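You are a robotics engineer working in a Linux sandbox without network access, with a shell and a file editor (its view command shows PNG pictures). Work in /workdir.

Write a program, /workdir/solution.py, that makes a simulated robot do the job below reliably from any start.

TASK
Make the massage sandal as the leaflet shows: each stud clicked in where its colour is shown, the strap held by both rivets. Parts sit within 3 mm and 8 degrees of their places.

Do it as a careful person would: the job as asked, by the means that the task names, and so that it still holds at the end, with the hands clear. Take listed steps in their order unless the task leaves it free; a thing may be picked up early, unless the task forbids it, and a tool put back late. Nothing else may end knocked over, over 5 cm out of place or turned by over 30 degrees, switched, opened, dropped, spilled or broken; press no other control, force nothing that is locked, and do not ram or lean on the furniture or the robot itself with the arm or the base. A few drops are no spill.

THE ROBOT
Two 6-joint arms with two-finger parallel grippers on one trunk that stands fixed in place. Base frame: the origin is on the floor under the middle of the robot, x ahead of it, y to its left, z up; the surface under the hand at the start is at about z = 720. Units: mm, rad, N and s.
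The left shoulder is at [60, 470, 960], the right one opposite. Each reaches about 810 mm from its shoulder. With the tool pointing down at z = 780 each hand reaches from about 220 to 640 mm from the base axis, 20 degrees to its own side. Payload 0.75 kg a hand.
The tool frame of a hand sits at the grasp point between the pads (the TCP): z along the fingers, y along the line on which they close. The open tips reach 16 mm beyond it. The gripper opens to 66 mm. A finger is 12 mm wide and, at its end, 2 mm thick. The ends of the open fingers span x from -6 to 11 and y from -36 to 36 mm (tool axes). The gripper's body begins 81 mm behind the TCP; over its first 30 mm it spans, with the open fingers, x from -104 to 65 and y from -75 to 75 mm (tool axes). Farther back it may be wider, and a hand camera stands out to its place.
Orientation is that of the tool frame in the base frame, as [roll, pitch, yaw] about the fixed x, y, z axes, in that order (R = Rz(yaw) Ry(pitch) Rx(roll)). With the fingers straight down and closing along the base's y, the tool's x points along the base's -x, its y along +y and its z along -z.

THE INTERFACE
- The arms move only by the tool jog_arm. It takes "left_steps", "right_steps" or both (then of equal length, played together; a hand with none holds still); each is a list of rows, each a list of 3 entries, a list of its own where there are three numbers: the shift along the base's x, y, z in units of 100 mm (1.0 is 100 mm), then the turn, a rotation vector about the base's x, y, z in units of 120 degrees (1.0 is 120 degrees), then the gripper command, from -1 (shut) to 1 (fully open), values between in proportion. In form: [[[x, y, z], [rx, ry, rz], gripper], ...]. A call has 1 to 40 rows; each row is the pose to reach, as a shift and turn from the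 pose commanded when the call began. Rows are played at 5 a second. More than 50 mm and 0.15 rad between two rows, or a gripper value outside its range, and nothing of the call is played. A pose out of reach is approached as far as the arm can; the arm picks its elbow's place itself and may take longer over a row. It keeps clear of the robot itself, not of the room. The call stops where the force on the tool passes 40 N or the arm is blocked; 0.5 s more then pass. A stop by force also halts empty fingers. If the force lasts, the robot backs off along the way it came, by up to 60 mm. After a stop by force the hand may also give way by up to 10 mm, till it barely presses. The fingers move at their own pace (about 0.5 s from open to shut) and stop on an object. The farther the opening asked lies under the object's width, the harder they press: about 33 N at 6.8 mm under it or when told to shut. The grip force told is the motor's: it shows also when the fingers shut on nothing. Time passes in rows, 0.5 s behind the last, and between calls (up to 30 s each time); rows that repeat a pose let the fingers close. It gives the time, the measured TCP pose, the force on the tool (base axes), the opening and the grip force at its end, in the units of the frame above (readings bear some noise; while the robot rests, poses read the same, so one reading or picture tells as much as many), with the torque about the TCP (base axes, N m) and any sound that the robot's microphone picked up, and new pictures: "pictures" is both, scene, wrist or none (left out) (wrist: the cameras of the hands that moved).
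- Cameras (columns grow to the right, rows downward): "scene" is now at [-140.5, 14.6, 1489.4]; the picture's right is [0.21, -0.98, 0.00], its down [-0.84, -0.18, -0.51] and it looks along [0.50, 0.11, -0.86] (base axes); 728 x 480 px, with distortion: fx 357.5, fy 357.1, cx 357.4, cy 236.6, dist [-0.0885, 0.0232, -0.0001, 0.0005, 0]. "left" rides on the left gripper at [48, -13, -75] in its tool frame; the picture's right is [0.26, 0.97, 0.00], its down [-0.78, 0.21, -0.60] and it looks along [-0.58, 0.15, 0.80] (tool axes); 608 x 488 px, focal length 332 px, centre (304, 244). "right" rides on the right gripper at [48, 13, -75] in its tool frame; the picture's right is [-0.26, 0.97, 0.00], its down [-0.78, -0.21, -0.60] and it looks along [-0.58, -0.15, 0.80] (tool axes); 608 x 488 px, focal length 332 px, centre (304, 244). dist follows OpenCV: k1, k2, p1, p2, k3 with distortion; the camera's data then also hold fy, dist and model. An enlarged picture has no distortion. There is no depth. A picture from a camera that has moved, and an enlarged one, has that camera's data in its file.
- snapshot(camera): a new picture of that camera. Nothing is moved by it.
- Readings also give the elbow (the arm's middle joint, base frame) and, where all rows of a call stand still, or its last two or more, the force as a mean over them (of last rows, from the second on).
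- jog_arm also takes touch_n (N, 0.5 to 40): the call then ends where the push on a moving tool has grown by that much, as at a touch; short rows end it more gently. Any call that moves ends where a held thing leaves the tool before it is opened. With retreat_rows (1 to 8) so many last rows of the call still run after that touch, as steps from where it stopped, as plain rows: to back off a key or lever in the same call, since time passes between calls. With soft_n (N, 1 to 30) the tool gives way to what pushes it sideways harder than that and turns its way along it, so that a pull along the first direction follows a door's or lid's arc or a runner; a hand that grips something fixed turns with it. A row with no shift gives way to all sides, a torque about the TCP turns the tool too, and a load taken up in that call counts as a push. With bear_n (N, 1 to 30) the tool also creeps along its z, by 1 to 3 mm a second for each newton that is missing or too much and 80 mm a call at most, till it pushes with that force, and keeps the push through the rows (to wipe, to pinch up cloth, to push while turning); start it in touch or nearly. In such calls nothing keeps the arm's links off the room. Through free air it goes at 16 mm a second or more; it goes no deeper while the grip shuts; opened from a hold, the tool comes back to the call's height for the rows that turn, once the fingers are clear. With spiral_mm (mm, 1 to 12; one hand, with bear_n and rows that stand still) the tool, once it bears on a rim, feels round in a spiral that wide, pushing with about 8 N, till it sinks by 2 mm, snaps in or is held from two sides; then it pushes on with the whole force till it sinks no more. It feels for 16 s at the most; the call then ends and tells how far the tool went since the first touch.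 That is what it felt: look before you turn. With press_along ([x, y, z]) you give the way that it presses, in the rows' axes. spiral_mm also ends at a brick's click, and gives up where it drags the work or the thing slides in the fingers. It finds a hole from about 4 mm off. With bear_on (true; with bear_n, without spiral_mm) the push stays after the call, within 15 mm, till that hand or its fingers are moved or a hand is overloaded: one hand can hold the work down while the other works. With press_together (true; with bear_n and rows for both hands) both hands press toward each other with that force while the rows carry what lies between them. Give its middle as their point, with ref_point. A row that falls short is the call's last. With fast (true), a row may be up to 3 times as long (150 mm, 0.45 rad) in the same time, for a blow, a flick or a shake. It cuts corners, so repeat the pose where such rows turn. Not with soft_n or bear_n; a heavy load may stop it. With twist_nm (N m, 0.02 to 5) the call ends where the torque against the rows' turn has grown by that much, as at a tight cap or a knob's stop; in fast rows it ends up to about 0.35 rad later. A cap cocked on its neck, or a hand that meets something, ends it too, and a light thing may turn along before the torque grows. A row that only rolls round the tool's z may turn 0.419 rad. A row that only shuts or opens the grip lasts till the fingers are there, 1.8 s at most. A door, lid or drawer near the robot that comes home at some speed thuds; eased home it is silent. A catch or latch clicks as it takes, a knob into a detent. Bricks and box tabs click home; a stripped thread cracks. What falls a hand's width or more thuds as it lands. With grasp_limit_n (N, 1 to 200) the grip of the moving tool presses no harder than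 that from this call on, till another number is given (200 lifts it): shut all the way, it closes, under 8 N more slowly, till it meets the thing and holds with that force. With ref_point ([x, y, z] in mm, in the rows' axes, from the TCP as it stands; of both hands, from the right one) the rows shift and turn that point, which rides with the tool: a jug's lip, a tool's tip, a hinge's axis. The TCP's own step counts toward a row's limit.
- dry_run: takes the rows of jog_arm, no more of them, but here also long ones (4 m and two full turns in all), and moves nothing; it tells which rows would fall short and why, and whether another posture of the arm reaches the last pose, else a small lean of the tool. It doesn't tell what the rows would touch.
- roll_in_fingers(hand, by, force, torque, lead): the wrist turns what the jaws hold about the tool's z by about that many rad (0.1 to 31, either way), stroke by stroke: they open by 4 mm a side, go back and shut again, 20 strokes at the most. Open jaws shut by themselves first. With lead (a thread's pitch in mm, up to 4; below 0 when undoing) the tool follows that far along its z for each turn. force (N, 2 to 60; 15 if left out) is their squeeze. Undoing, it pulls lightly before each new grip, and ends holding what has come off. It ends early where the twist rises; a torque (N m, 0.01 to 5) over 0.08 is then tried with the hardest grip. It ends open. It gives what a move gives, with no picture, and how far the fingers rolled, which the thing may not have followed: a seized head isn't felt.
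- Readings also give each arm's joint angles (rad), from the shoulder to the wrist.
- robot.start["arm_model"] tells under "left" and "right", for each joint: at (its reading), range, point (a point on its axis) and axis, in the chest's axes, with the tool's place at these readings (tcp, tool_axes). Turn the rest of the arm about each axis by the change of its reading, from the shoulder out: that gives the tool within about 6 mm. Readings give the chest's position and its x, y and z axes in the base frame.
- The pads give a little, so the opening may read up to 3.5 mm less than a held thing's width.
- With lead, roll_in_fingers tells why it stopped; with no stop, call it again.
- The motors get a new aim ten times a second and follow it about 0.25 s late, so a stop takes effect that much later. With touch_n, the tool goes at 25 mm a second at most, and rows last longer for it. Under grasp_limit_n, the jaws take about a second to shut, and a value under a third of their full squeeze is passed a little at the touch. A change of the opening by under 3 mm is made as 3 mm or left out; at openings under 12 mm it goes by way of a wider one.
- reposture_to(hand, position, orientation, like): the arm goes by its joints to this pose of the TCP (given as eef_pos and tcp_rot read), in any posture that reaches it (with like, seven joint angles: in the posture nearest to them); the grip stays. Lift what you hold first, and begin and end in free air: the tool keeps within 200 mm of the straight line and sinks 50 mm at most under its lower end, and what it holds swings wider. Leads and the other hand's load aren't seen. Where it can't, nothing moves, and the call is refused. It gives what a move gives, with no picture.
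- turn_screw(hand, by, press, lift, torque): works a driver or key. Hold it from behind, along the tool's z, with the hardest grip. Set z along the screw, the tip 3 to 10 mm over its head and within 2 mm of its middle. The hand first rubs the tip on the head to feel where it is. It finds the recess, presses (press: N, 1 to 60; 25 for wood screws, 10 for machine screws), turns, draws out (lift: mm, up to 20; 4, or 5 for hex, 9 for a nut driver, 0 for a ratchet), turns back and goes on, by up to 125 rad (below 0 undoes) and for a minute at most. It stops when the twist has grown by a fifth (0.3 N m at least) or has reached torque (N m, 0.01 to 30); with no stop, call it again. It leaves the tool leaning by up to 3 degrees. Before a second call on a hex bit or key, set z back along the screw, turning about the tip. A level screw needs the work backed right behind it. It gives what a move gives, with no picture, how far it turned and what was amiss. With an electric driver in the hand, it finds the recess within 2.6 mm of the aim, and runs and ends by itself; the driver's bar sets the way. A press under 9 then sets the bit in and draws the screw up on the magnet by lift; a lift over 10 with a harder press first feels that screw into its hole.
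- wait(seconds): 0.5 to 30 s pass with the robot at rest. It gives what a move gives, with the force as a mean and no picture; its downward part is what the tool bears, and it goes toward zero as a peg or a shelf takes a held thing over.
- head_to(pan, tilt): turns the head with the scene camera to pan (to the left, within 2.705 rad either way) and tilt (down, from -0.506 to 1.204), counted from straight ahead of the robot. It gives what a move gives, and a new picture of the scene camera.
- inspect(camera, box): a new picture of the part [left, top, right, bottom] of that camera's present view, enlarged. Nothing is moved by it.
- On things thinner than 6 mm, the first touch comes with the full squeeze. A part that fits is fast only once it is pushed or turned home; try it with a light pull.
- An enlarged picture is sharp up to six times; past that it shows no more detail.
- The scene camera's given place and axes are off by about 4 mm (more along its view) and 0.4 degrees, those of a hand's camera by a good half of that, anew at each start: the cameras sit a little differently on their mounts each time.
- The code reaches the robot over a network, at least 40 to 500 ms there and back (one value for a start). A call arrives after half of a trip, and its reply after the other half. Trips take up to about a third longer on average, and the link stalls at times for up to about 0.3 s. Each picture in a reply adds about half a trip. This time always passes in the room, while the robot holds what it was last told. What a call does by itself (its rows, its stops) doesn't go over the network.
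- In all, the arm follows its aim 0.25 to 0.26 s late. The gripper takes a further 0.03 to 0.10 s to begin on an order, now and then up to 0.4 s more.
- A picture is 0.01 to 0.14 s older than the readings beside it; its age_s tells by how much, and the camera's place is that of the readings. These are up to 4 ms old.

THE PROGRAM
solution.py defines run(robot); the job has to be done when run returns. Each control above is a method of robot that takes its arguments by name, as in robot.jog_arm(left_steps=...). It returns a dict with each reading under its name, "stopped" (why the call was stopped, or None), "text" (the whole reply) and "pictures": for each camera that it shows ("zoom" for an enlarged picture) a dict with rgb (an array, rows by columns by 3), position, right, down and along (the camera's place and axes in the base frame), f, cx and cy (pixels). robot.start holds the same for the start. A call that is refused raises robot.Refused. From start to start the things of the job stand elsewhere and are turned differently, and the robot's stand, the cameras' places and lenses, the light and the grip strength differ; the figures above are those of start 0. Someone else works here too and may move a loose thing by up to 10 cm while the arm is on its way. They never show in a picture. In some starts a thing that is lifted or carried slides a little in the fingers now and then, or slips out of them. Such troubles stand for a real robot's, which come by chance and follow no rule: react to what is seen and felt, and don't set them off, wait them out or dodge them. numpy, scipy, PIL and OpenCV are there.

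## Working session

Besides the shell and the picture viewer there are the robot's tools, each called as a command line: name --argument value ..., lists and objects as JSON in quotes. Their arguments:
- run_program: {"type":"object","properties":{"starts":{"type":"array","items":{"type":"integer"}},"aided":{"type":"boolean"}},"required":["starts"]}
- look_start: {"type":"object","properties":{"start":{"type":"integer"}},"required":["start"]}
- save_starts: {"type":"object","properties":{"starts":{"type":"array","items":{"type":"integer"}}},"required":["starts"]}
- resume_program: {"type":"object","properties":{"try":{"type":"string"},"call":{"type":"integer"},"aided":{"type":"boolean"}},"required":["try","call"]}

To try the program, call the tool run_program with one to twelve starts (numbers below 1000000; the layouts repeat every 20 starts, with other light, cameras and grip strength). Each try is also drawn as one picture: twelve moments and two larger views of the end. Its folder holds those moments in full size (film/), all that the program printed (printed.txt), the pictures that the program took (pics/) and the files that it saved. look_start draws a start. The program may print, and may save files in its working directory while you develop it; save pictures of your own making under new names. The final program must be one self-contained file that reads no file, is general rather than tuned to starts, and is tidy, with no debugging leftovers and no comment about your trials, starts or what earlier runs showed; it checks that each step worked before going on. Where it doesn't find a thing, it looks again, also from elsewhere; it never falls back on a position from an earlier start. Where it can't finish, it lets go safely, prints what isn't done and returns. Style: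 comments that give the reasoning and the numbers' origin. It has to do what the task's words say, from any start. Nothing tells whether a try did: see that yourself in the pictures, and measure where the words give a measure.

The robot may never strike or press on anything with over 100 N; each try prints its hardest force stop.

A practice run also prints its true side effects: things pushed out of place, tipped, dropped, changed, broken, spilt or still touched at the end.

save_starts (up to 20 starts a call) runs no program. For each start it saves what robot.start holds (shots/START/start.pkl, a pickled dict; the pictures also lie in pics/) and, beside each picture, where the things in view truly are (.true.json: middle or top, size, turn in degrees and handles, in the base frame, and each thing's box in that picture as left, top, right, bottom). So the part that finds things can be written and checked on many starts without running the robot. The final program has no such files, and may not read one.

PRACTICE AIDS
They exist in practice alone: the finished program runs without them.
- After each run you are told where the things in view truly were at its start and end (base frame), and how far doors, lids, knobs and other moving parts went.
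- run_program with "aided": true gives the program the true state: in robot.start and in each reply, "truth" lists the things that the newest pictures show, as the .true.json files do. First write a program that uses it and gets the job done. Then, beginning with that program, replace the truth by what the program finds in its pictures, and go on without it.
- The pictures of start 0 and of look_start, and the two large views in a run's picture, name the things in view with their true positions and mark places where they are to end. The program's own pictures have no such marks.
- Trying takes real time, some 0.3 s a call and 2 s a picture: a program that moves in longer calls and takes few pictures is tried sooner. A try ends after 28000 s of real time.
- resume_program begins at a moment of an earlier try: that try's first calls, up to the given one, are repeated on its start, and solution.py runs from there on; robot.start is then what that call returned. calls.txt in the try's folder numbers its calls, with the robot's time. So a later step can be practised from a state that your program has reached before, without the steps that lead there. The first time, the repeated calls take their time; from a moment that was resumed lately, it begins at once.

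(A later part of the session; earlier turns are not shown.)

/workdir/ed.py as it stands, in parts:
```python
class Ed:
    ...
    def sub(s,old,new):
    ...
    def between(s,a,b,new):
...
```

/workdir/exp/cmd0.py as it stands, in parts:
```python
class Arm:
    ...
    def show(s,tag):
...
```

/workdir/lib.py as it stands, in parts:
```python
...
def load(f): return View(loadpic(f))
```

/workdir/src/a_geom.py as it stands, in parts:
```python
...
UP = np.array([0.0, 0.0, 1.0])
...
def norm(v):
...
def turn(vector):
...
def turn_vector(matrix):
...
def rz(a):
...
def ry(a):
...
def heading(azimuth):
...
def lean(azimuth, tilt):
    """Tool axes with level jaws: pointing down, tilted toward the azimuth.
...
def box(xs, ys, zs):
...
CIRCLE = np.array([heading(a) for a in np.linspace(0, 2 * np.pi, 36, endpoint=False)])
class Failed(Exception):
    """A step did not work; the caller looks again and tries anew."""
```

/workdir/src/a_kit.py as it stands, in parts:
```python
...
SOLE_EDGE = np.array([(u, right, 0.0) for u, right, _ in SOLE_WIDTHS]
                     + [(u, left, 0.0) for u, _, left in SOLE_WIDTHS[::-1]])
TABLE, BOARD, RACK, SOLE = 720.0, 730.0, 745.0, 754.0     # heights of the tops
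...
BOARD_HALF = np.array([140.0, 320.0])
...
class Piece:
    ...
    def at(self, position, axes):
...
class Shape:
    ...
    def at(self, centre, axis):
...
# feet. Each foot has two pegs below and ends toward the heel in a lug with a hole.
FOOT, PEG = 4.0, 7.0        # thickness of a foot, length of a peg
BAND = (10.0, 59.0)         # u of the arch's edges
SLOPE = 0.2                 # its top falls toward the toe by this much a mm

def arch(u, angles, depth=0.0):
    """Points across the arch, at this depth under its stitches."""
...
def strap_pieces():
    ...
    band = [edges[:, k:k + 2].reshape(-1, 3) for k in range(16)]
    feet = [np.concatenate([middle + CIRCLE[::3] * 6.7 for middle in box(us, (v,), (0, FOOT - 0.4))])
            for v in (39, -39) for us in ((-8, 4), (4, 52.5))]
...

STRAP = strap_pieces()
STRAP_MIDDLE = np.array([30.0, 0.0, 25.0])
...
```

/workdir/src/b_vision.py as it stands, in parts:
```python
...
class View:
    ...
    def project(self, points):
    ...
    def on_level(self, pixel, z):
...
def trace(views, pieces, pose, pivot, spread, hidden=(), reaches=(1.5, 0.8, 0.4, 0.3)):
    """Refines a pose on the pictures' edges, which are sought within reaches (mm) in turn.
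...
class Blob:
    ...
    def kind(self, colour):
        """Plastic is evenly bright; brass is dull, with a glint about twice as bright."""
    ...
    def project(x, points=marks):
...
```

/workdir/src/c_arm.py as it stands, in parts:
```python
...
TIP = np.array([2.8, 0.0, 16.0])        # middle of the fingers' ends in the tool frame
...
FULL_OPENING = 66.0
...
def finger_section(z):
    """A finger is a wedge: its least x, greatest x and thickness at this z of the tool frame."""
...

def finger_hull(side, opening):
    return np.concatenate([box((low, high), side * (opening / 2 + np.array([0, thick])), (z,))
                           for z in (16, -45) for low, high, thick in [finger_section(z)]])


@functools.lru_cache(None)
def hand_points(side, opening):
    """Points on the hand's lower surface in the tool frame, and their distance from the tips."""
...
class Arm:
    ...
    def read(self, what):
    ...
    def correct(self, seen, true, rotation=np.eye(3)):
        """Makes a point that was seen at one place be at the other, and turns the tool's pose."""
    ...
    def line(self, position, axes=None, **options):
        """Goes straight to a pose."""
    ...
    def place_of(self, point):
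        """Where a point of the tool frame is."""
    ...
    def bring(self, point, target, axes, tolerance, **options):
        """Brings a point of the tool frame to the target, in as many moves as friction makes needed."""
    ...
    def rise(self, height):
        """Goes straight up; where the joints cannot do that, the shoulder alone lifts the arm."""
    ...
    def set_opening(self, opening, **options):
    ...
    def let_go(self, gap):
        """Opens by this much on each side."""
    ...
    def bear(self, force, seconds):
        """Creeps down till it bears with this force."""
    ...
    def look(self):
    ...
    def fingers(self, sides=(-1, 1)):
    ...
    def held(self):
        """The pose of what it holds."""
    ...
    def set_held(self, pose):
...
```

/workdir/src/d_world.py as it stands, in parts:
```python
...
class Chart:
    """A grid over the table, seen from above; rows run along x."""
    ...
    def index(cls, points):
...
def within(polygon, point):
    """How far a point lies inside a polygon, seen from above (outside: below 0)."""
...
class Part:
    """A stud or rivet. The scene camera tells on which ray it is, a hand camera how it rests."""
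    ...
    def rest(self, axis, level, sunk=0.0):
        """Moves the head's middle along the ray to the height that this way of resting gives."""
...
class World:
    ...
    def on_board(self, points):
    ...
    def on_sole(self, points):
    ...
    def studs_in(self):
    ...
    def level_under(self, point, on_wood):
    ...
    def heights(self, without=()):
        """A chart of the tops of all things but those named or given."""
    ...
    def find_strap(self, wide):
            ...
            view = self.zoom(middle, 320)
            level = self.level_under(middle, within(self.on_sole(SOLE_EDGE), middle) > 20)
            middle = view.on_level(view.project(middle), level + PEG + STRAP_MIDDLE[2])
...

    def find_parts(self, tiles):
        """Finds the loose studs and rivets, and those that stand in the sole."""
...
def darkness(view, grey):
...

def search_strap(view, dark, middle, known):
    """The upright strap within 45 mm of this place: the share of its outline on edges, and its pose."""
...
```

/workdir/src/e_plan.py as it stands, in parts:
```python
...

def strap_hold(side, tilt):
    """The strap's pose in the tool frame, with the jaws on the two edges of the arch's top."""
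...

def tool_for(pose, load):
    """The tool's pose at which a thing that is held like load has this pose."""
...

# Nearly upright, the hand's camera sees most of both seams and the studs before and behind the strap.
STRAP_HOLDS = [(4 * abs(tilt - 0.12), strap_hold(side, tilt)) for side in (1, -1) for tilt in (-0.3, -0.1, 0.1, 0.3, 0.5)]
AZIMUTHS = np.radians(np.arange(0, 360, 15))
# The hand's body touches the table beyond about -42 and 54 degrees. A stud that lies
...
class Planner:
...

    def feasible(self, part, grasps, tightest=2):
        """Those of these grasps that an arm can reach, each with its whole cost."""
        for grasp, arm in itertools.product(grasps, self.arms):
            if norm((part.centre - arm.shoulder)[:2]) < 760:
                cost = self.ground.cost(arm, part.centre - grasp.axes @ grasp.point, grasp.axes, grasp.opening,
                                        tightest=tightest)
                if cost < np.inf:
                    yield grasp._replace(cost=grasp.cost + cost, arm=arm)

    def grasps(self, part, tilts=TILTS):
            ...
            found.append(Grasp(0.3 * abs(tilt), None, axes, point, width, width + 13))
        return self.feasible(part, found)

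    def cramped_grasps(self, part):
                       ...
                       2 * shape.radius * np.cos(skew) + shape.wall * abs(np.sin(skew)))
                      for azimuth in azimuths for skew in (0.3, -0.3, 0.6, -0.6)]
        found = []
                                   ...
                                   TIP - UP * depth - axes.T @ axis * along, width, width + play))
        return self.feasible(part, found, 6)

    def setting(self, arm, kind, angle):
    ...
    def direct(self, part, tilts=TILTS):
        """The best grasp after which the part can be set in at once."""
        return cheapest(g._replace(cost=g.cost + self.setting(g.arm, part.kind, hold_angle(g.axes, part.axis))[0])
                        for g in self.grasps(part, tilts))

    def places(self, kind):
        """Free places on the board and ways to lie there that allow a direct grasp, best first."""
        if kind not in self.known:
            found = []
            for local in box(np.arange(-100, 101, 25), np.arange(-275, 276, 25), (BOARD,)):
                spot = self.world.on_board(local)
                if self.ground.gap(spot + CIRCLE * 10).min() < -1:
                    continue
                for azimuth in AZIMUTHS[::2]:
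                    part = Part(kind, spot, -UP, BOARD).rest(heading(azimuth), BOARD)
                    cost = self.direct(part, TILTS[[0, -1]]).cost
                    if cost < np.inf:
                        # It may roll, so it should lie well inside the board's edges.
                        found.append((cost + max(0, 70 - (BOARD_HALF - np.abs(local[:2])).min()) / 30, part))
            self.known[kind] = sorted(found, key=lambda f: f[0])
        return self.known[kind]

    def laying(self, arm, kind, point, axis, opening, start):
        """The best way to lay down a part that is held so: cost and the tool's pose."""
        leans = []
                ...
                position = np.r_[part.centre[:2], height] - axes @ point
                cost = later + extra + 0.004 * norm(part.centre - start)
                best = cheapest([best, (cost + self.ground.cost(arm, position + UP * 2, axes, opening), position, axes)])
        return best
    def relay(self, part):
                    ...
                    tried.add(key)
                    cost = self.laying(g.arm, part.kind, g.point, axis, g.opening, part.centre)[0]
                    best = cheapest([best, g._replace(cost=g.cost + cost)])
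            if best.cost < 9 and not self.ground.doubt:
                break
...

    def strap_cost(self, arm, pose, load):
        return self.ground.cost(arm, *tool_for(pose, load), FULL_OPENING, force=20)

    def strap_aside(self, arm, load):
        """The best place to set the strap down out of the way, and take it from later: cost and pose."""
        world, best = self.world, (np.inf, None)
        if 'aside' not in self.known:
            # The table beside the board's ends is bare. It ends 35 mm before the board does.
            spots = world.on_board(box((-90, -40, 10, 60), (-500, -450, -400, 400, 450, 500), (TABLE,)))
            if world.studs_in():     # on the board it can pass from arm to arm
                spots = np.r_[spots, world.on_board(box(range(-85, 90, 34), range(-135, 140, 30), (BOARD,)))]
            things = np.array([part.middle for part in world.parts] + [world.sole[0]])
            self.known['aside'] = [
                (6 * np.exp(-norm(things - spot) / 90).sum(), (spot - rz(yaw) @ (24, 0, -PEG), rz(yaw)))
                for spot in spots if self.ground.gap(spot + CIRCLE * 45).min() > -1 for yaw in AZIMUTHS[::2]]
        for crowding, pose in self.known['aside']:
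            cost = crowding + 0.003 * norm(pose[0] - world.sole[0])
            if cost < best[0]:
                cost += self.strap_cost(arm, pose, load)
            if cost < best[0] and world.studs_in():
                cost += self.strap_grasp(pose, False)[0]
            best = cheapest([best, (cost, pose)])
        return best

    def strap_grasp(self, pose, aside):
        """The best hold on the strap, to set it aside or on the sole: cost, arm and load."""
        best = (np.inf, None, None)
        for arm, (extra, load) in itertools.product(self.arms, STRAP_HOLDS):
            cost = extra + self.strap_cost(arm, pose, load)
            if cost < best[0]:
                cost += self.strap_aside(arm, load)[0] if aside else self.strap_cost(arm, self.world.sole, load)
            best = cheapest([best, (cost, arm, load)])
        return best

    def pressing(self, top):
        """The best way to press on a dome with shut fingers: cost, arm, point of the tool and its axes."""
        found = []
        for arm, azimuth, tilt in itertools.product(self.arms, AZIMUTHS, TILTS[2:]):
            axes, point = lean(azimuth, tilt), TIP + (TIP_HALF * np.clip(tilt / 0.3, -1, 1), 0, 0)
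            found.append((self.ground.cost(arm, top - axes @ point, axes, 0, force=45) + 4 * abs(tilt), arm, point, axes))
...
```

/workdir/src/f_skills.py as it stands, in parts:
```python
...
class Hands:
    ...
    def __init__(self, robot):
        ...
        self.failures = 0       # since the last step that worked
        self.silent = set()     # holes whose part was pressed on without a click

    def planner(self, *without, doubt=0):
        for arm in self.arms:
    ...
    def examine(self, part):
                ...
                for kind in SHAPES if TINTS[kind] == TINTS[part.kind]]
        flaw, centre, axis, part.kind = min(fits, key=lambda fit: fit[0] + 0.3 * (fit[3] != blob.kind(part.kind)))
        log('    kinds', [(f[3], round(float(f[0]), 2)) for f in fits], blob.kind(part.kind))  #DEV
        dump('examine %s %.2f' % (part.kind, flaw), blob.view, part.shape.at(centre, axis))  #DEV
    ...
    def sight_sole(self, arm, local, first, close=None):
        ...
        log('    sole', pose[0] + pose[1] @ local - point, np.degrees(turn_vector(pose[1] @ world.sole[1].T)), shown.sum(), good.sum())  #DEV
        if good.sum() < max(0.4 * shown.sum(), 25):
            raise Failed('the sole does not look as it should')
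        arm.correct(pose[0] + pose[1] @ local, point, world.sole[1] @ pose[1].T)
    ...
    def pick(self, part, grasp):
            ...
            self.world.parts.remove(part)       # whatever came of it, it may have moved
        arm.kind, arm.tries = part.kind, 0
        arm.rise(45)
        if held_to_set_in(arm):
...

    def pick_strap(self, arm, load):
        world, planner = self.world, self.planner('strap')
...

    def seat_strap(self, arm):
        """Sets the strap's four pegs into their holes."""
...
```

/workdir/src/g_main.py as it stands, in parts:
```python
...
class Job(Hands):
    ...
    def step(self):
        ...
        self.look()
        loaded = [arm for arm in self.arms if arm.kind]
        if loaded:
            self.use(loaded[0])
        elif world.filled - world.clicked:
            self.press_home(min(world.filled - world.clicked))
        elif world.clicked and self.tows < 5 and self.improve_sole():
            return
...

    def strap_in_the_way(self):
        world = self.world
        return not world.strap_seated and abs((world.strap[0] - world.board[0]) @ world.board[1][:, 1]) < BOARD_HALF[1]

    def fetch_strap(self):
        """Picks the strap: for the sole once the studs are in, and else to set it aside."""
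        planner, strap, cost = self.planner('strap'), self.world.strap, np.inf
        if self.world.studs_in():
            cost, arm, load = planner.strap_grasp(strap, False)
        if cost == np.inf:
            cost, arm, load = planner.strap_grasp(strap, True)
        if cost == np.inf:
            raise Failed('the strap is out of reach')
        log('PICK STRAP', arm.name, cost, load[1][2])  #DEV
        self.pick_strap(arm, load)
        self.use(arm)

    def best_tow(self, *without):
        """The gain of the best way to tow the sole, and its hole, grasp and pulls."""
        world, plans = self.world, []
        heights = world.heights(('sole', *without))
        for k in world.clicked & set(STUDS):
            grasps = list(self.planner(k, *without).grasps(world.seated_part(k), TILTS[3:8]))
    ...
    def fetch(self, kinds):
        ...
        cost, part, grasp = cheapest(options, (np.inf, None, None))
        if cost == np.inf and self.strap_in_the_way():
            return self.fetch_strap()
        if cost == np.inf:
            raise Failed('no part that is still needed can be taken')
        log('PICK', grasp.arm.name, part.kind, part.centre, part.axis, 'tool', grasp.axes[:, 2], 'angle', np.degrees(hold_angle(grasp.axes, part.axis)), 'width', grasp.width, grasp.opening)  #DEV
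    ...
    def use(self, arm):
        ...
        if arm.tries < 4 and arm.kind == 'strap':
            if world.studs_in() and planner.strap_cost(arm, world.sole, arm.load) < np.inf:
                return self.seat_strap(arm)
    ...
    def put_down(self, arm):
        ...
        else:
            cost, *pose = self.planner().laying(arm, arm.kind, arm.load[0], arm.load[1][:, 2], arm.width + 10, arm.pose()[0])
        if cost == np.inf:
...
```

View /workdir/v/a.png

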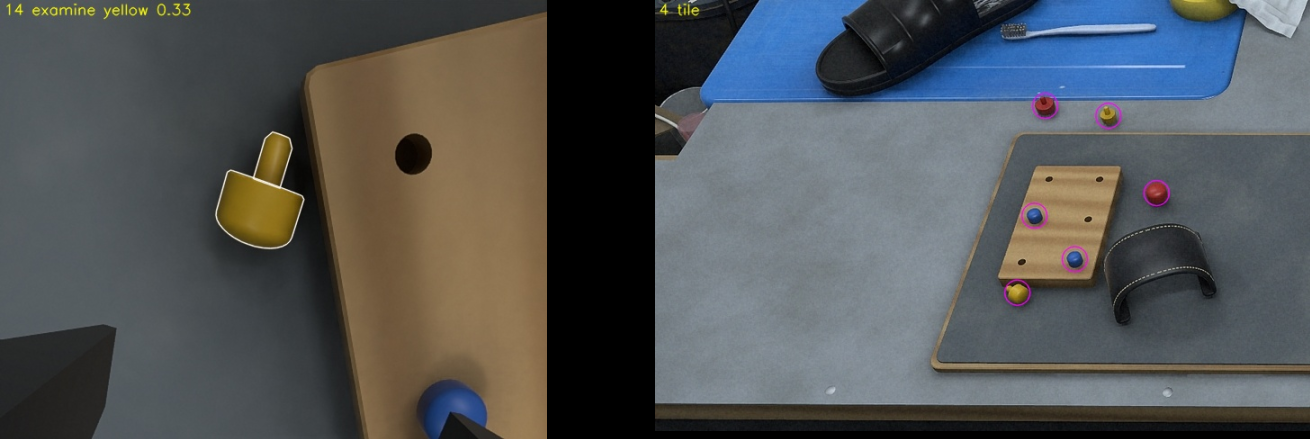

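```bash
cd /workdir && cat > /tmp/e1.py <<'E'
from ed import Ed
with Ed('src/c_arm.py') as e:
    e.between("def finger_hull(side, opening):","@functools.lru_cache",'''def finger_hull(side, opening):
    """Its inner face recedes by a tenth of the distance from the tip."""
    return np.concatenate([box((low, high), side * (opening / 2 + np.array([0.1 * (16 - z), thick])), (z,))
                           for z in (16, -45) for low, high, thick in [finger_section(z)]])


''')
with Ed('src/d_world.py') as e:
    e.between("def search_strap(view, dark, middle, known):",None,'''def search_strap(view, dark, middle, known, toppled):
    """The strap within 45 mm of this place: the share of its outline that lies on edges, and its pose."""
    scale = 0.7 if toppled else 1.2     # px a mm in the search
    shrink, reach, size = scale / view.scale(middle), int(45 * scale), int(85 * scale)
    corner = np.rint(view.project(middle) * shrink).astype(int) - size
    dark = cv2.resize(dark, None, fx=shrink, fy=shrink, interpolation=cv2.INTER_AREA)
    dark = cv2.warpAffine(dark, np.c_[np.eye(2), reach - corner], (2 * (reach + size) + 1,) * 2)

    def fit(axes):
        """How well, at its best place, the silhouette at these axes stands out dark; and that pose."""
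        position, shape = middle - axes @ STRAP_MIDDLE, np.zeros((2 * size + 1,) * 2, np.float32)
        for piece in STRAP:
            pixels = view.project(piece.at(position, axes)) * shrink - corner
            cv2.fillConvexPoly(shape, cv2.convexHull(np.int32(pixels * 16)), 1, shift=4)
        score = cv2.matchTemplate(dark, shape - cv2.GaussianBlur(shape, (0, 0), 5 * scale) * 0.85, cv2.TM_CCORR)
        shift = (np.array(np.unravel_index(score.argmax(), score.shape))[::-1] - reach) / shrink
        return (score.max() - 0.06 * shape.sum(),
                position + view.on_level(view.project(middle) + shift, middle[2]) - middle, axes)

    def best(fits, count):
        """Front and back look much alike, so the best fits of several sorts are kept."""
        kept = []
        for found in sorted(fits, key=lambda found: -found[0]):
            if len(kept) < count and all(norm(turn_vector(found[2].T @ other[2])) > 0.5 for other in kept):
                kept.append(found)
        return kept

    if toppled:
        fits = best(map(fit, Rotation.from_quat(np.random.default_rng(0).normal(size=(900, 4))).as_matrix()), 16)
        for step in (0.25, 0.15, 0.15, 0.1, 0.05, 0.05):
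            fits = [best([found] + [fit(turn(d) @ found[2]) for d in np.r_[np.eye(3), -np.eye(3)] * step], 1)[0]
                    for found in fits]
    else:
        fits = [fit(rz(yaw)) for yaw in np.radians(np.arange(0, 360, 10))]
    poses = [found[1:] for found in best(fits, 8 if toppled else 3)]
    if known is not None and norm(known[0] + known[1] @ STRAP_MIDDLE - middle) < 55:
        poses.append(known)
    found = []
    for pose in poses:
        for reaches in ((5, 3), (3, 2, 1)):
            pose, shown, good = trace([view], STRAP, pose, pose[0] + pose[1] @ STRAP_MIDDLE,
                                      (4, 4, 4, 0.08, 0.08, 0.08) if toppled else (4, 4, 1, 0.04, 0.04, 0.08), reaches=reaches)
        found.append((good.sum() / max(shown.sum(), 1), pose))
    log('   strap fits', [(round(float(s), 2), *np.degrees(turn_vector(p[1])).astype(int).tolist()) for s, p in found])  #DEV
    return max(found, key=lambda f: f[0])
''')
    e.between("""            level = self.level_under(middle, within(self.on_sole(SOLE_EDGE), middle) > 20)""","""    def find_parts(self, tiles):""",'''            # In its true pose about half of its outline lies on edges, in a wrong one up to a third.
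            share, pose = search_strap(view, darkness(view, grey), middle, self.strap, False)
            if share < 0.43:
                other = search_strap(view, darkness(view, grey), middle, None, True)
                share, pose = (other[0] - 0.05, other[1]) if other[0] - 0.05 > share else (share, pose)
            dump('strap %.2f' % share, view, [p.at(*pose) for p in STRAP[-4:]])  #DEV
            if share > 0.3:
                self.strap = self.dropped(view, *pose)
                log('strap', self.strap[0] + self.strap[1] @ [22.2, 0, 26], np.degrees(turn_vector(self.strap[1])), truth(self.link, 'strap', middle))  #DEV
                return
        self.strap = None

    def dropped(self, view, position, axes):
        """The strap's size tells its distance less well than the height of what it rests on does."""
        ground, middle = self.heights(['strap', *self.parts]), position + axes @ STRAP_MIDDLE
        points = np.concatenate([piece.at(position, axes) for piece in STRAP])
        for z in np.arange(SOLE + 80, TABLE, -0.5):
            shift = view.on_level(view.project(middle), z) - middle
            if np.any(points[:, 2] + shift[2] < ground[Chart.index(points + shift)] - 1.5):
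                break
        return position + shift, axes

''')
with Ed('src/e_plan.py') as e:
    e.between("def strap_hold(side, tilt):","def tool_for(pose, load):",'''# A hold on the strap: its pose in the tool frame, and its width between the pads.
Hold = collections.namedtuple('Hold', 'cost load width')


def arch_hold(side, tilt):
    """The jaws are on the two edges of the arch's top.

    Nearly upright, the hand's camera sees most of both seams, and the studs before and behind."""
    axes = ry(np.arctan(SLOPE)) @ lean(side * np.pi / 2, tilt)
    top = arch(np.mean(BAND), np.array([np.pi / 2]), 2)[0]
    return Hold(4 * abs(tilt - 0.12), ((3, 0, 1) - axes.T @ top, axes.T), np.ptp(BAND))


def foot_hold(v, end, side, tilt):
    """The jaws are across one end of a foot. So a toppled strap can be swung up."""
    axes = lean(np.pi * (end * side > 0), tilt * side)
    return Hold(5, (TIP - UP * 8 - axes.T @ (24 + 27 * end, v, FOOT / 2), axes.T), 2 * FOOT_HALF)


''')
    e.between("# Nearly upright, the hand's camera sees most of both seams and the","AZIMUTHS = np",'''STRAP_HOLDS = [arch_hold(side, tilt) for side in (1, -1) for tilt in (-0.3, -0.1, 0.1, 0.3, 0.5)]
RESCUE_HOLDS = ([arch_hold(side, tilt) for side in (1, -1) for tilt in (-0.8, -0.55, 0.8)]
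                + [foot_hold(*way) for way in itertools.product((39, -39), (1, -1), (1, -1), (0.65, 0.9, 1.15, 2.0, 2.3))])
''')
    e.between("""    def strap_cost(self, arm, pose, load):""","""    def pressing(self, top):""",'''    def strap_cost(self, arm, pose, load):
        return self.ground.cost(arm, *tool_for(pose, load), FULL_OPENING, force=20)

    def strap_aside(self, arm, load):
        """The best place to set the strap down out of the way, and take it from later: cost and pose."""
        world, best = self.world, (np.inf, None)
        if 'aside' not in self.known:
            # The table beside the board's ends is bare. It ends 35 mm before the board does.
            spots = world.on_board(box((-65, -25, 15, 60), (-500, -450, -400, 400, 450, 500), (TABLE,)))
            if world.studs_in() or self.ground.doubt > 1:       # on the board it can pass from arm to arm
                spots = np.r_[spots, world.on_board(box(range(-85, 90, 34), range(-135, 140, 30), (BOARD,)))]
            things = np.array([part.middle for part in world.parts] + [world.sole[0]])
            # From 15 degrees it falls onto its pegs. One that is upside down gets only as far as its edge.
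            stances = [(extra, ry(pitch), -min(piece.at(0, ry(pitch))[:, 2].min() for piece in STRAP))
                       for extra, pitch in ((0, 0), (4, 0.25), (4, -0.25), (15, np.pi / 2))]
            self.known['aside'] = sorted((
                (extra + 6 * np.exp(-norm(things - spot) / 90).sum() + 0.003 * norm(spot - world.sole[0]),
                 (spot + UP * lift - rz(yaw) @ axes @ STRAP_MIDDLE * (1, 1, 0), rz(yaw) @ axes))
                for spot in spots if self.ground.gap(spot + CIRCLE * 45).min() > -1
                for yaw in AZIMUTHS[::2] for extra, axes, lift in stances), key=lambda option: option[0])
        for cost, pose in self.known['aside']:
            if cost < best[0]:
                cost += self.strap_cost(arm, pose, load)
            if cost < best[0] and world.studs_in() and pose[1][2, 2] > 0.5:
                cost += min(self.strap_grasp(pose, False)[0], 20)
            best = cheapest([best, (cost, pose)])
        return best

    def strap_grasp(self, pose, aside):
        """The best hold on the strap, to set it aside or on the sole: cost, arm and hold."""
        best = (np.inf, None, None)
        for hold, arm in itertools.product(STRAP_HOLDS + RESCUE_HOLDS * aside, self.arms):
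            cost = hold.cost + self.strap_cost(arm, pose, hold.load)
            if cost < best[0]:
                cost += self.strap_aside(arm, hold.load)[0] if aside else self.strap_cost(arm, self.world.sole, hold.load)
            best = cheapest([best, (cost, arm, hold)])
        return best

''')
    e.sub('''    def feasible(self, part, grasps, tightest=2):
        """Those of these grasps that an arm can reach, each with its whole cost."""
        for grasp, arm in itertools.product(grasps, self.arms):
            if norm((part.centre - arm.shoulder)[:2]) < 760:
                cost = self.ground.cost(arm, part.centre - grasp.axes @ grasp.point, grasp.axes, grasp.opening,
                                        tightest=tightest)
                if cost < np.inf:
                    yield grasp._replace(cost=grasp.cost + cost, arm=arm)
''','''    def feasible(self, centre, grasps, tightest=2, extra=0):
        """Those of these grasps that an arm can reach on a part at this place, each with its whole cost."""
        for grasp, arm in itertools.product(grasps, self.arms):
            if norm((centre - arm.shoulder)[:2]) < 760:
                cost = self.ground.cost(arm, centre - grasp.axes @ grasp.point, grasp.axes, grasp.opening, tightest)
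                if cost < np.inf:
                    yield grasp._replace(cost=grasp.cost + cost + extra, arm=arm)
''')
    e.sub("return self.feasible(part, found)\n","return self.feasible(part.centre, found)\n")
    e.sub("        return self.feasible(part, found, 6)\n","""        # From afar it may seem some mm nearer to its neighbour than it is.
        away = max(CIRCLE, key=lambda way: self.ground.gap(part.centre + way * 8 + CIRCLE * 14, 0).clip(max=0).sum())
        return [grasp for shift in (0, 4 + min(self.ground.doubt, 4))
                for grasp in self.feasible(part.centre + away * shift, found, 6, 1.5 * shift)]
""")
    e.sub("for skew in (0.3, -0.3, 0.6, -0.6)]","for skew in (0.3, -0.3, 0.6, -0.6, 0.9, -0.9)]")
    e.sub('''        """The best grasp after which the part can be set in at once."""
        return cheapest(g._replace(cost=g.cost + self.setting(g.arm, part.kind, hold_angle(g.axes, part.axis))[0])
''','''        """The best grasp after which the part can be set in at once. It ends up a little straighter than planned."""
        return cheapest(g._replace(cost=g.cost + self.setting(g.arm, part.kind, 0.94 * hold_angle(g.axes, part.axis))[0])
''')
    e.between("""        if kind not in self.known:
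            found = []""","""    def laying(self""",'''        if kind not in self.known:
            grid = box(np.arange(-100, 101, 25), np.arange(-275, 276, 25), (BOARD,)).reshape(9, -1, 3)
            costs, parts = np.full((*grid.shape[:2], 12), np.inf), {}
            for cell in np.ndindex(costs.shape):
                spot = self.world.on_board(grid[cell[:2]])
                if self.ground.gap(spot + CIRCLE * 10).min() > -1:
                    parts[cell] = Part(kind, spot, -UP, BOARD).rest(heading(AZIMUTHS[2 * cell[2]]), BOARD)
                    costs[cell] = self.direct(parts[cell], TILTS[[0, -1]]).cost
            # It lands up to 10 mm off and may roll, so the places round should do too, and the edge be far.
            bad = np.pad(np.isinf(costs), 1, constant_values=True)[..., 1:-1] * 1.0
            costs += bad[2:, 1:-1] + bad[:-2, 1:-1] + bad[1:-1, 2:] + bad[1:-1, :-2]
            costs += np.maximum(70 - (BOARD_HALF - np.abs(grid[..., :2])).min(2, keepdims=True), 0) / 30
            self.known[kind] = sorted(((costs[cell], part) for cell, part in parts.items() if costs[cell] < np.inf),
                                      key=lambda option: option[0])
        return self.known[kind]

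''')
    e.sub('''    def laying(self, arm, kind, point, axis, opening, start):
        """The best way to lay down a part that is held so: cost and the tool's pose."""''','''    def laying(self, arm, kind, point, axis, opening, origin):
        """The best way to lay down a part that is held so and lay like origin: cost and the tool's pose."""''')
    e.sub("""                cost = later + extra + 0.004 * norm(part.centre - start)
""","""                way = norm(part.centre - origin.centre)
                cost = later + extra + 0.004 * way + 6 * (way < 20 and part.axis @ origin.axis > 0.95)
""")
    e.sub("g.point, axis, g.opening, part.centre)[0]","g.point, axis, g.opening, part)[0]")
    e.sub("if best.cost < 9 and not self.ground.doubt:","if best.cost < 11 and not self.ground.doubt:")
with Ed('src/a_kit.py') as e:
    e.sub("FOOT, PEG = 4.0, 7.0        # thickness of a foot, length of a peg\nBAND = (10.0, 59.0)         # u of the arch's edges\nSLOPE = 0.2                 # its",
          "FOOT, FOOT_HALF = 4.0, 6.7  # thickness and half width of a foot\nPEG = 7.0                   # length of a peg\nBAND = (10.0, 59.0)         # u of the arch's edges\nSLOPE = 0.2                 # its")
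    e.sub("CIRCLE[::3] * 6.7 for","CIRCLE[::3] * FOOT_HALF for")
with Ed('src/f_skills.py') as e:
    e.sub("""        self.silent = set()     # holes whose part was pressed on without a click
""","""        self.silent = set()     # holes whose part was pressed on without a click
        self.picked = None      # the part that was picked last, as it lay
""")
    e.sub("arm.kind, arm.tries = part.kind, 0\n","arm.kind, arm.tries, self.picked = part.kind, 0, part\n")
    e.sub("""        flaw, centre, axis, part.kind = min(fits, key=lambda fit: fit[0] + 0.3 * (fit[3] != blob.kind(part.kind)))
""","""        flaw, centre, axis, part.kind = min(fits, key=lambda fit: fit[0] + 0.4 * (fit[3] != blob.kind(part.kind))
                                            + abs(fit[1][2] - part.middle[2]) / 50)
""")
    e.sub("""        if good.sum() < max(0.4 * shown.sum(), 25):
            raise Failed('the sole""","""        if shown.sum() < 70 and good.sum() < 30 and not first:      # the hand hides it
            return
        if good.sum() < max(0.4 * shown.sum(), 25):
            raise Failed('the sole""")
    e.between("""    def pick_strap(self, arm, load):""","""    def seat_strap(self, arm):""",'''    def sight_outline(self, arm, pose, first):
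        """The same, more roughly, from a side where no stitches show."""
        view, seen = arm.look(), pose
        for reaches in ((9, 7, 5), (4, 3, 2), (2, 1))[not first:]:
            seen, shown, good = trace([view], STRAP, seen, seen[0] + seen[1] @ STRAP_MIDDLE, (5, 5, 5, 0.05, 0.05, 0.05),
                                      arm.fingers(), reaches)
        dump('outline', view, arm.fingers())  #DEV
        log('    outline', shown.sum(), good.sum(), seen[0] + seen[1] @ STRAP_MIDDLE - pose[0] - pose[1] @ STRAP_MIDDLE, np.degrees(turn_vector(pose[1].T @ seen[1])))  #DEV
        return seen if good.sum() > 0.25 * shown.sum() else pose

    def pick_strap(self, arm, hold):
        world, planner = self.world, self.planner('strap')
        sight = self.sight_strap if hold.width > 30 else self.sight_outline
        arm.opening = min(hold.width + 26, FULL_OPENING)
        position, axes = tool_for(world.strap, hold.load)
        self.travel(arm, position - axes[:, 2] * 55, axes, planner)
        for distance in (22, 0, None):
            seen = sight(arm, world.strap, distance == 22)
            middle = world.strap[0] + world.strap[1] @ STRAP_MIDDLE
            arm.correct(seen[0] + seen[1] @ STRAP_MIDDLE, middle)
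            flipped = seen[1][:, 0] @ world.strap[1][:, 0] < 0
            world.strap = middle - seen[1] @ STRAP_MIDDLE, seen[1]
            if flipped:
                raise Failed('the strap stands the other way round')
            position, axes = tool_for(world.strap, hold.load)
            if distance is not None:
                arm.bring(np.zeros(3), position - axes[:, 2] * distance, axes, 4 if distance else 2, pace=15)
        arm.set_held(world.strap)
        arm.set_opening(0)
        arm.width = arm.read('grip_width')
        state(arm, 'shut')  #DEV
        if abs(arm.width - hold.width) > 6:
            raise Failed('the fingers missed the strap')
        arm.kind, arm.tries = 'strap', 0
        arm.rise(25)
        arm.set_held(sight(arm, arm.held(), False))
        log('    load', arm.load[0] - hold.load[0], np.degrees(turn_vector(hold.load[1].T @ arm.load[1])))  #DEV
        if hold.width > 30 and arm.load[0][2] > hold.load[0][2] + 7:
            self.release_strap(arm)
            raise Failed('the strap slid in the fingers')

    def put_strap(self, arm, pose):
        """Stands the strap on the table."""
        position, axes = tool_for(pose, arm.load)
        self.travel(arm, position + UP * 40, axes, self.planner('strap'))
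        arm.bring(np.zeros(3), position + UP * 10, axes, 3, pace=15)
        self.release_strap(arm)

    def release_strap(self, arm):
        arm.bear(3, 2.4)
        state(arm, 'stood')  #DEV
        self.world.strap = arm.held()
        arm.let_go(8)
        arm.line(arm.place_of(-UP * 20), pace=15)       # else a finger could catch under the arch
        arm.rise(40)

''')
with Ed('src/g_main.py') as e:
    e.between("""    def strap_in_the_way(self):""","""    def best_tow(self""",'''    def strap_in_the_way(self):
        """Whether it is loose on the board."""
        world = self.world
        return (world.strap is not None and not world.strap_seated
                and abs((world.strap[0] - world.board[0]) @ world.board[1][:, 1]) < BOARD_HALF[1])

    def fetch_strap(self):
        """Picks the strap: for the sole once the studs are in, and else to set it aside."""
        planner, strap, cost = self.planner('strap'), self.world.strap, np.inf
        if strap is None:
            raise Failed('the strap is not in sight')
        if self.world.studs_in():
            cost, arm, hold = planner.strap_grasp(strap, False)
        if cost == np.inf:
            cost, arm, hold = planner.strap_grasp(strap, True)
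        if cost == np.inf:
            raise Failed('the strap is out of reach')
        log('PICK STRAP', arm.name, cost, hold.load[1][2], hold.width)  #DEV
        self.pick_strap(arm, hold)
        self.use(arm)

''')
    e.sub("""        if cost == np.inf and self.strap_in_the_way():
            return self.fetch_strap()
        if cost == np.inf:
""","""        if (cost > 14 or self.failures > 2) and self.strap_in_the_way() and (world.clicked or cost == np.inf):
            return self.fetch_strap()
        if cost == np.inf:
            world.parts = []        # one may have been taken for something else, so all are examined anew
""")
    e.sub("""            if world.studs_in() and planner.strap_cost(""","""            if world.studs_in() and arm.width > 30 and planner.strap_cost(""")
    e.sub("arm.width + 10, arm.pose()[0])","arm.width + 10, self.picked)")
    e.sub("""        loaded = [arm for arm in self.arms if arm.kind]
        if loaded:
            self.use(loaded[0])
""","""        loaded = [arm for arm in self.arms if arm.kind]
        if loaded:
            self.use(loaded[0])
        elif self.strap_in_the_way() and within(world.on_sole(SOLE_EDGE), world.strap[0] + world.strap[1] @ STRAP_MIDDLE) > -20:
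            self.fetch_strap()
""")
E
PYTHONPATH=. python3 /tmp/e1.py; cat lib.py; ls runs/032_start21/pics | tail -12; cat t_world.py | head -40
```

```text
import glob, json
from PIL import Image
exec(''.join(open(f).read() for f in sorted(glob.glob('/workdir/src/[a-m]_*.py'))))
import os
os.makedirs('/tmp/o',exist_ok=True)
exec(open('/workdir/src/z_dev.py').read().replace("'log.txt'","'/tmp/o/log.txt'").replace("'joints.txt'","'/tmp/o/joints.txt'").replace("'d%03d_","'/tmp/o/d%03d_"))
def mkview(rgb,f,centre,origin,axes):
    return View(dict(rgb=rgb,f=f,cx=centre[0]+.5,cy=centre[1]+.5,position=origin,right=axes[:,0],down=axes[:,1],along=axes[:,2]))
def loadpic(f):
    d=json.load(open(f.replace('.png','.json'))); d['rgb']=np.array(Image.open(f).convert('RGB')); return d
def load(f): return View(loadpic(f))
211_zoom.json
211_zoom.png
212_zoom.json
212_zoom.png
213_zoom.json
213_zoom.png
214_zoom.json
214_zoom.png
215_zoom.json
215_zoom.png
216_zoom.json
216_zoom.png
# offline: a fake link that crops the saved wide picture (low resolution), only to catch errors
from lib import *
class Fake:
    last={}
    def __init__(s,r): s.r=r
    def call(s,c,**k):
        p=loadpic(s.r+'/pics/002_scene.png')
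        if c=='head_to': return {'pictures':{'scene':p}}
        l,t,r,b=k['box']; z=728/(r-l); K=np.array([[p['f'],0,p['cx']],[0,p['f'],p['cy']],[0,0,1]]); N=np.array([[p['f']*z,0,(p['cx']-l)*z],[0,p['f']*z,(p['cy']-t)*z],[0,0,1]])
        if z>2.5:
            c=View(p).on_level([(l+r)/2,(t+b)/2],730); return {'pictures':{'zoom':min([loadpic(s.r+'/pics/00%d_zoom.png'%k) for k in(4,5,6)],key=lambda q:norm(View(q).project(c)-[364,240]))}}
        return {'pictures':{'zoom':dict(p,rgb=cv2.undistort(p['rgb'],K,np.array(p['dist']),None,N),f=N[0,0],cx=N[0,2],cy=N[1,2])}}
for r in sorted(glob.glob('/workdir/runs/003_*')):
    f=Fake(r); f.last={'truth':json.load(open(r+'/truth.json'))}; w=World(f); w.aim_head(); t=time.time()
    try: w.survey()
    except Failed as e: log('FAILED',e)
    log(r[-2:],w.board[0],np.degrees(turn_vector(w.board[1]))[2],truth(f,'board',np.zeros(3)),len(w.parts),sum(p.kind=='brass' for p in w.parts),time.time()-t)
```

```bash
cd /workdir && ls && wc -l src/*.py && cat mk.sh && ls runs | tail -20
```

```text
__pycache__
dev.py
ed.py
exp
lay.py
lib.py
m.py
mk.sh
mont.py
pics
plot.py
rs.sh
runs
shots
sm.py
sm.sh
solution.py
src
src_old
start0
t_a.py
t_b1.py
t_b2.py
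t_body.py
t_cl.py
t_fing.py
t_fr.py
t_fr2.py
t_fr3.py
t_fr4.py
t_fr5.py
t_fr6.py
t_fr7.py
t_fr8.py
t_fr9.py
t_gap.py
t_hold.py
t_id.py
t_id2.py
t_id3.py
t_kp.py
t_out.py
t_plan.py
t_plan2.py
t_plan3.py
t_plan4.py
t_pnp.py
t_prof.py
t_riv.py
t_s1.py
t_s10.py
t_s11.py
t_s12.py
t_s2.py
t_s3.py
t_s4.py
t_s5.py
t_s6.py
t_s7.py
t_s8.py
t_s9.py
t_st.py
t_strap.py
t_w2.py
t_world.py
t_x.py
v
    86 src/a_geom.py
   115 src/a_kit.py
   498 src/b_vision.py
   394 src/c_arm.py
   388 src/d_world.py
   430 src/e_plan.py
   510 src/f_skills.py
   209 src/g_main.py
    66 src/z_dev.py
  2696 total
#!/bin/bash
# usage: mk.sh extra.py ...   (dev build)
cd /workdir; cat $(ls src/[a-m]_*.py) src/z_dev.py "$@" > solution.py; python3 -m py_compile solution.py
026_start26
027_start1
027_start22
027_start25
027_start26
027_start27
028_start22
028_start23
028_start25
028_start27
029_start22
029_start23
029_start25
029_start27
030_start22
031_start22
032_start20
032_start21
032_start24
032_start26
```

```bash
cd /workdir && cat src/a_geom.py src/a_kit.py
```

```text
"""Assembles the massage sandal of the leaflet: ten studs, the strap, two rivets."""
import collections
import functools
import itertools

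import cv2
import numpy as np
from scipy.optimize import lsq_linear
from scipy.spatial.transform import Rotation

# ---------------------------------------------------------------- geometry
UP = np.array([0.0, 0.0, 1.0])
DOWN = np.diag([-1.0, 1.0, -1.0])


def norm(v):
    return np.linalg.norm(v, axis=-1)


def unit(v):
    return np.asarray(v, float) / norm(v)


def wrap(angle):
    return (angle + np.pi) % (2 * np.pi) - np.pi


def turn(vector):
    return cv2.Rodrigues(np.asarray(vector, float))[0]


def turn_vector(matrix):
    return Rotation.from_matrix(matrix).as_rotvec()


def turn_onto(a, b):
    """The shortest turn that takes direction a to direction b."""
    axis = np.cross(a, b)
    return turn(axis * np.arctan2(norm(axis), a @ b) / (norm(axis) + 1e-12))


def rz(a):
    c, s = np.cos(a), np.sin(a)
    return np.array([[c, -s, 0], [s, c, 0], [0, 0, 1]])


def ry(a):
    c, s = np.cos(a), np.sin(a)
    return np.array([[c, 0, s], [0, 1, 0], [-s, 0, c]])


def heading(azimuth):
    return np.array([np.cos(azimuth), np.sin(azimuth), 0.0])


def azimuth_of(v):
    return np.arctan2(v[1], v[0])


def angle_between(a, b):
    return np.arctan2(norm(np.cross(a, b)), a @ b)


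def axes_along(axis):
    """Some axes whose z is this axis."""
    first = unit(np.cross(axis, np.eye(3)[np.argmin(np.abs(axis))]))
    return np.c_[first, np.cross(axis, first), axis]


def lean(azimuth, tilt):
    """Tool axes with level jaws: pointing down, tilted toward the azimuth.

    A tilt above 0 lowers the hand camera's side, one below 0 raises it."""
    return rz(azimuth) @ ry(-tilt) @ DOWN


def box(xs, ys, zs):
    return np.array(list(itertools.product(xs, ys, zs)), float)


CIRCLE = np.array([heading(a) for a in np.linspace(0, 2 * np.pi, 36, endpoint=False)])


class Failed(Exception):
    """A step did not work; the caller looks again and tries anew."""



# ---------------------------------------------------------------- the kit (mm)
# Sole frame: u from heel to toe, v to the left, origin in the middle of its top.
# Places and sizes are measured in enlarged pictures of the parts; the colours are
# those of step 2 of the leaflet.
STUD_HOLES = [((-112, 2), 'red'), ((-80, 20), 'yellow'), ((-80, -17), 'blue'),
              ((-45, 18), 'red'), ((-43, -19), 'yellow'), ((-4, -1), 'blue'),
              ((35, 0), 'yellow'), ((81, 26), 'red'), ((79, -16), 'yellow'), ((112, 8), 'blue')]
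RIVET_HOLES = [((-6, 39), 'brass'), ((-6, -39), 'brass')]
PEG_HOLES = [((18, 39), None), ((52, 39), None), ((18, -39), None), ((52, -39), None)]
HOLES = np.array([(u, v, 0.0) for (u, v), _ in STUD_HOLES + RIVET_HOLES + PEG_HOLES])
KINDS = [kind for _, kind in STUD_HOLES + RIVET_HOLES + PEG_HOLES]
HOLE_RADII = np.array([3.0 if kind else 3.5 for kind in KINDS])
LUG_HOLE = 3.35
PIN = 2.78      # radius of a stem
STUDS, RIVETS, PEGS = range(10), range(10, 12), range(12, 16)
SOLE_WIDTHS = [(-139, -3, 7), (-131, -21, 25), (-121, -31, 34), (-105, -37, 40), (-70, -40, 41),
               (-35, -43, 43), (-10, -47, 46), (15, -50, 51), (40, -52, 54), (60, -50, 56),
               (80, -47, 55), (100, -39, 51), (116, -27, 44), (127, -15, 36), (135, 3, 20)]
SOLE_EDGE = np.array([(u, right, 0.0) for u, right, _ in SOLE_WIDTHS]
                     + [(u, left, 0.0) for u, _, left in SOLE_WIDTHS[::-1]])
TABLE, BOARD, RACK, SOLE = 720.0, 730.0, 745.0, 754.0     # heights of the tops
# Board frame: x away from the robot, y to its left, origin in the middle at z = 0.
BOARD_HALF = np.array([140.0, 320.0])
RACKS = [box((-58, 78), (y - 43, y + 43), (BOARD, RACK)) for y in (-235, 235)]
RACK_HOLES = box((-40, 10, 60), (-260, -210, 210, 260), (RACK,))
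# The back of the bench is full of other things: their x and y ranges and their height.
CLUTTER = [((125, 500), (-1200, -450), 25), ((155, 500), (-1200, -325), 100),
           ((170, 500), (355, 1200), 100), ((290, 500), (-1200, 1200), 100)]

# The arms stand on a plinth that ends at this x and z of the base frame (as dry_run tells).
PLINTH_FRONT, PLINTH_TOP = 177.0, 830.0

# How each colour stands out from wood and grey, as weights on log R, log G and log B.
TINTS = {'red': (1.0, -1.4, 0.4), 'yellow': (-0.9, 2.0, -1.1), 'brass': (-0.9, 2.0, -1.1),
         'blue': (-0.6, 0.0, 0.6), 'dark': (-0.5, -0.3, 0.0)}


class Piece:
    """A convex piece of a thing, or the rim of a hole in it, as points in its frame.

    A piece with no colour only hides others."""

    def __init__(self, points, colour, solid=True):
        self.points, self.colour, self.solid = points, colour, solid

    def at(self, position, axes):
        return position + self.points @ axes.T


class Shape:
    """A stud or rivet. The origin is the middle of the head's underside; z runs along the stem."""

    wall = 8.0      # the head is a cylinder this high under an elliptic dome

    def __init__(self, colour, radius, dome, stem, thick=PIN):
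        self.radius, self.height, self.stem = radius, self.wall + dome, stem
        head = [(0, radius - 0.5), (-0.5, radius)] + [
            (-self.wall - dome * np.sin(t), radius * np.cos(t)) for t in np.linspace(0, 1.55, 9)]
        pin = [(0, thick), (stem - 1.5, thick), (stem, thick - 1)]
        self.pieces = [Piece(np.concatenate([CIRCLE * r + UP * z for z, r in rings]), colour)
                       for rings in (head, pin)]
        # The surface as rings of points about 1 mm apart, with their normals and areas.
        corners = np.array(head[::-1] + pin + [(stem, 0)])
        rings = np.array([np.r_[a + (b - a) * share, (b - a) / count] for a, b in zip(corners, corners[1:])
                          for count in [int(norm(b - a)) + 1] for share in (np.arange(count) + 0.5) / count])
        self.skin = np.concatenate([CIRCLE * r + UP * z for z, r, _, _ in rings])
        self.normals = np.concatenate([(CIRCLE * dz - UP * dr) / np.hypot(dz, dr) for _, _, dz, dr in rings])
        self.areas = np.repeat(rings[:, 1] * norm(rings[:, 2:]), len(CIRCLE))
        self.on_pin = self.skin[:, 2] > 0

    def at(self, centre, axis):
        axes = axes_along(axis)
        return [piece.at(centre, axes) for piece in self.pieces]

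    def rest_height(self, axis):
        """How high the origin is over a level surface that the stud rests on."""
        return -min(points[:, 2].min() for points in self.at(np.zeros(3), axis))


SHAPES = {kind: Shape(kind, *sizes) for kind, sizes in [
    ('red', (10, 5, 9)), ('yellow', (8, 4, 9)), ('blue', (6.5, 3.25, 9)), ('brass', (6, 1.0, 13.1, 2.66))]}

# Strap frame: the sole's, when the strap sits in its place. It is an arch on two flat
# feet. Each foot has two pegs below and ends toward the heel in a lug with a hole.
FOOT, FOOT_HALF = 4.0, 6.7  # thickness and half width of a foot
PEG = 7.0                   # length of a peg
BAND = (10.0, 59.0)         # u of the arch's edges
SLOPE = 0.2                 # its top falls toward the toe by this much a mm


def arch(u, angles, depth=0.0):
    """Points across the arch, at this depth under its stitches."""
    side, rise = np.sign(np.cos(angles)) * np.abs(np.cos(angles)) ** 0.8, np.abs(np.sin(angles)) ** 0.8
    return np.c_[np.full(len(angles), u), (45.45 - depth) * side, 3.7 + (57.2 - SLOPE * u - depth) * rise]


def strap_pieces():
    edges = np.array([arch(u, np.linspace(0, np.pi, 17), depth) for u in BAND for depth in (0.5, 3.5)])
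    band = [edges[:, k:k + 2].reshape(-1, 3) for k in range(16)]
    feet = [np.concatenate([middle + CIRCLE[::3] * FOOT_HALF for middle in box(us, (v,), (0, FOOT - 0.4))])
            for v in (39, -39) for us in ((-8, 4), (4, 52.5))]
    pegs = [HOLES[k] + np.r_[CIRCLE[::3] * 3, CIRCLE[::3] * 2.6 - UP * PEG] for k in PEGS]
    return [Piece(points, 'dark') for points in band + feet + pegs]


STRAP = strap_pieces()
STRAP_MIDDLE = np.array([30.0, 0.0, 25.0])
# Each of its two seams has 40 stitches; a stitch spans 0.8 of one of the arch's 44 sections.
STITCHES = np.array([sum(arch(u, (np.arange(2, 42) + end) * np.pi / 44) for end in (0.1, 0.9)) / 2 for u in (13.5, 55.4)])


def pieces_of(kind):
    return [] if kind is None else STRAP if kind == 'strap' else SHAPES[kind].pieces
```

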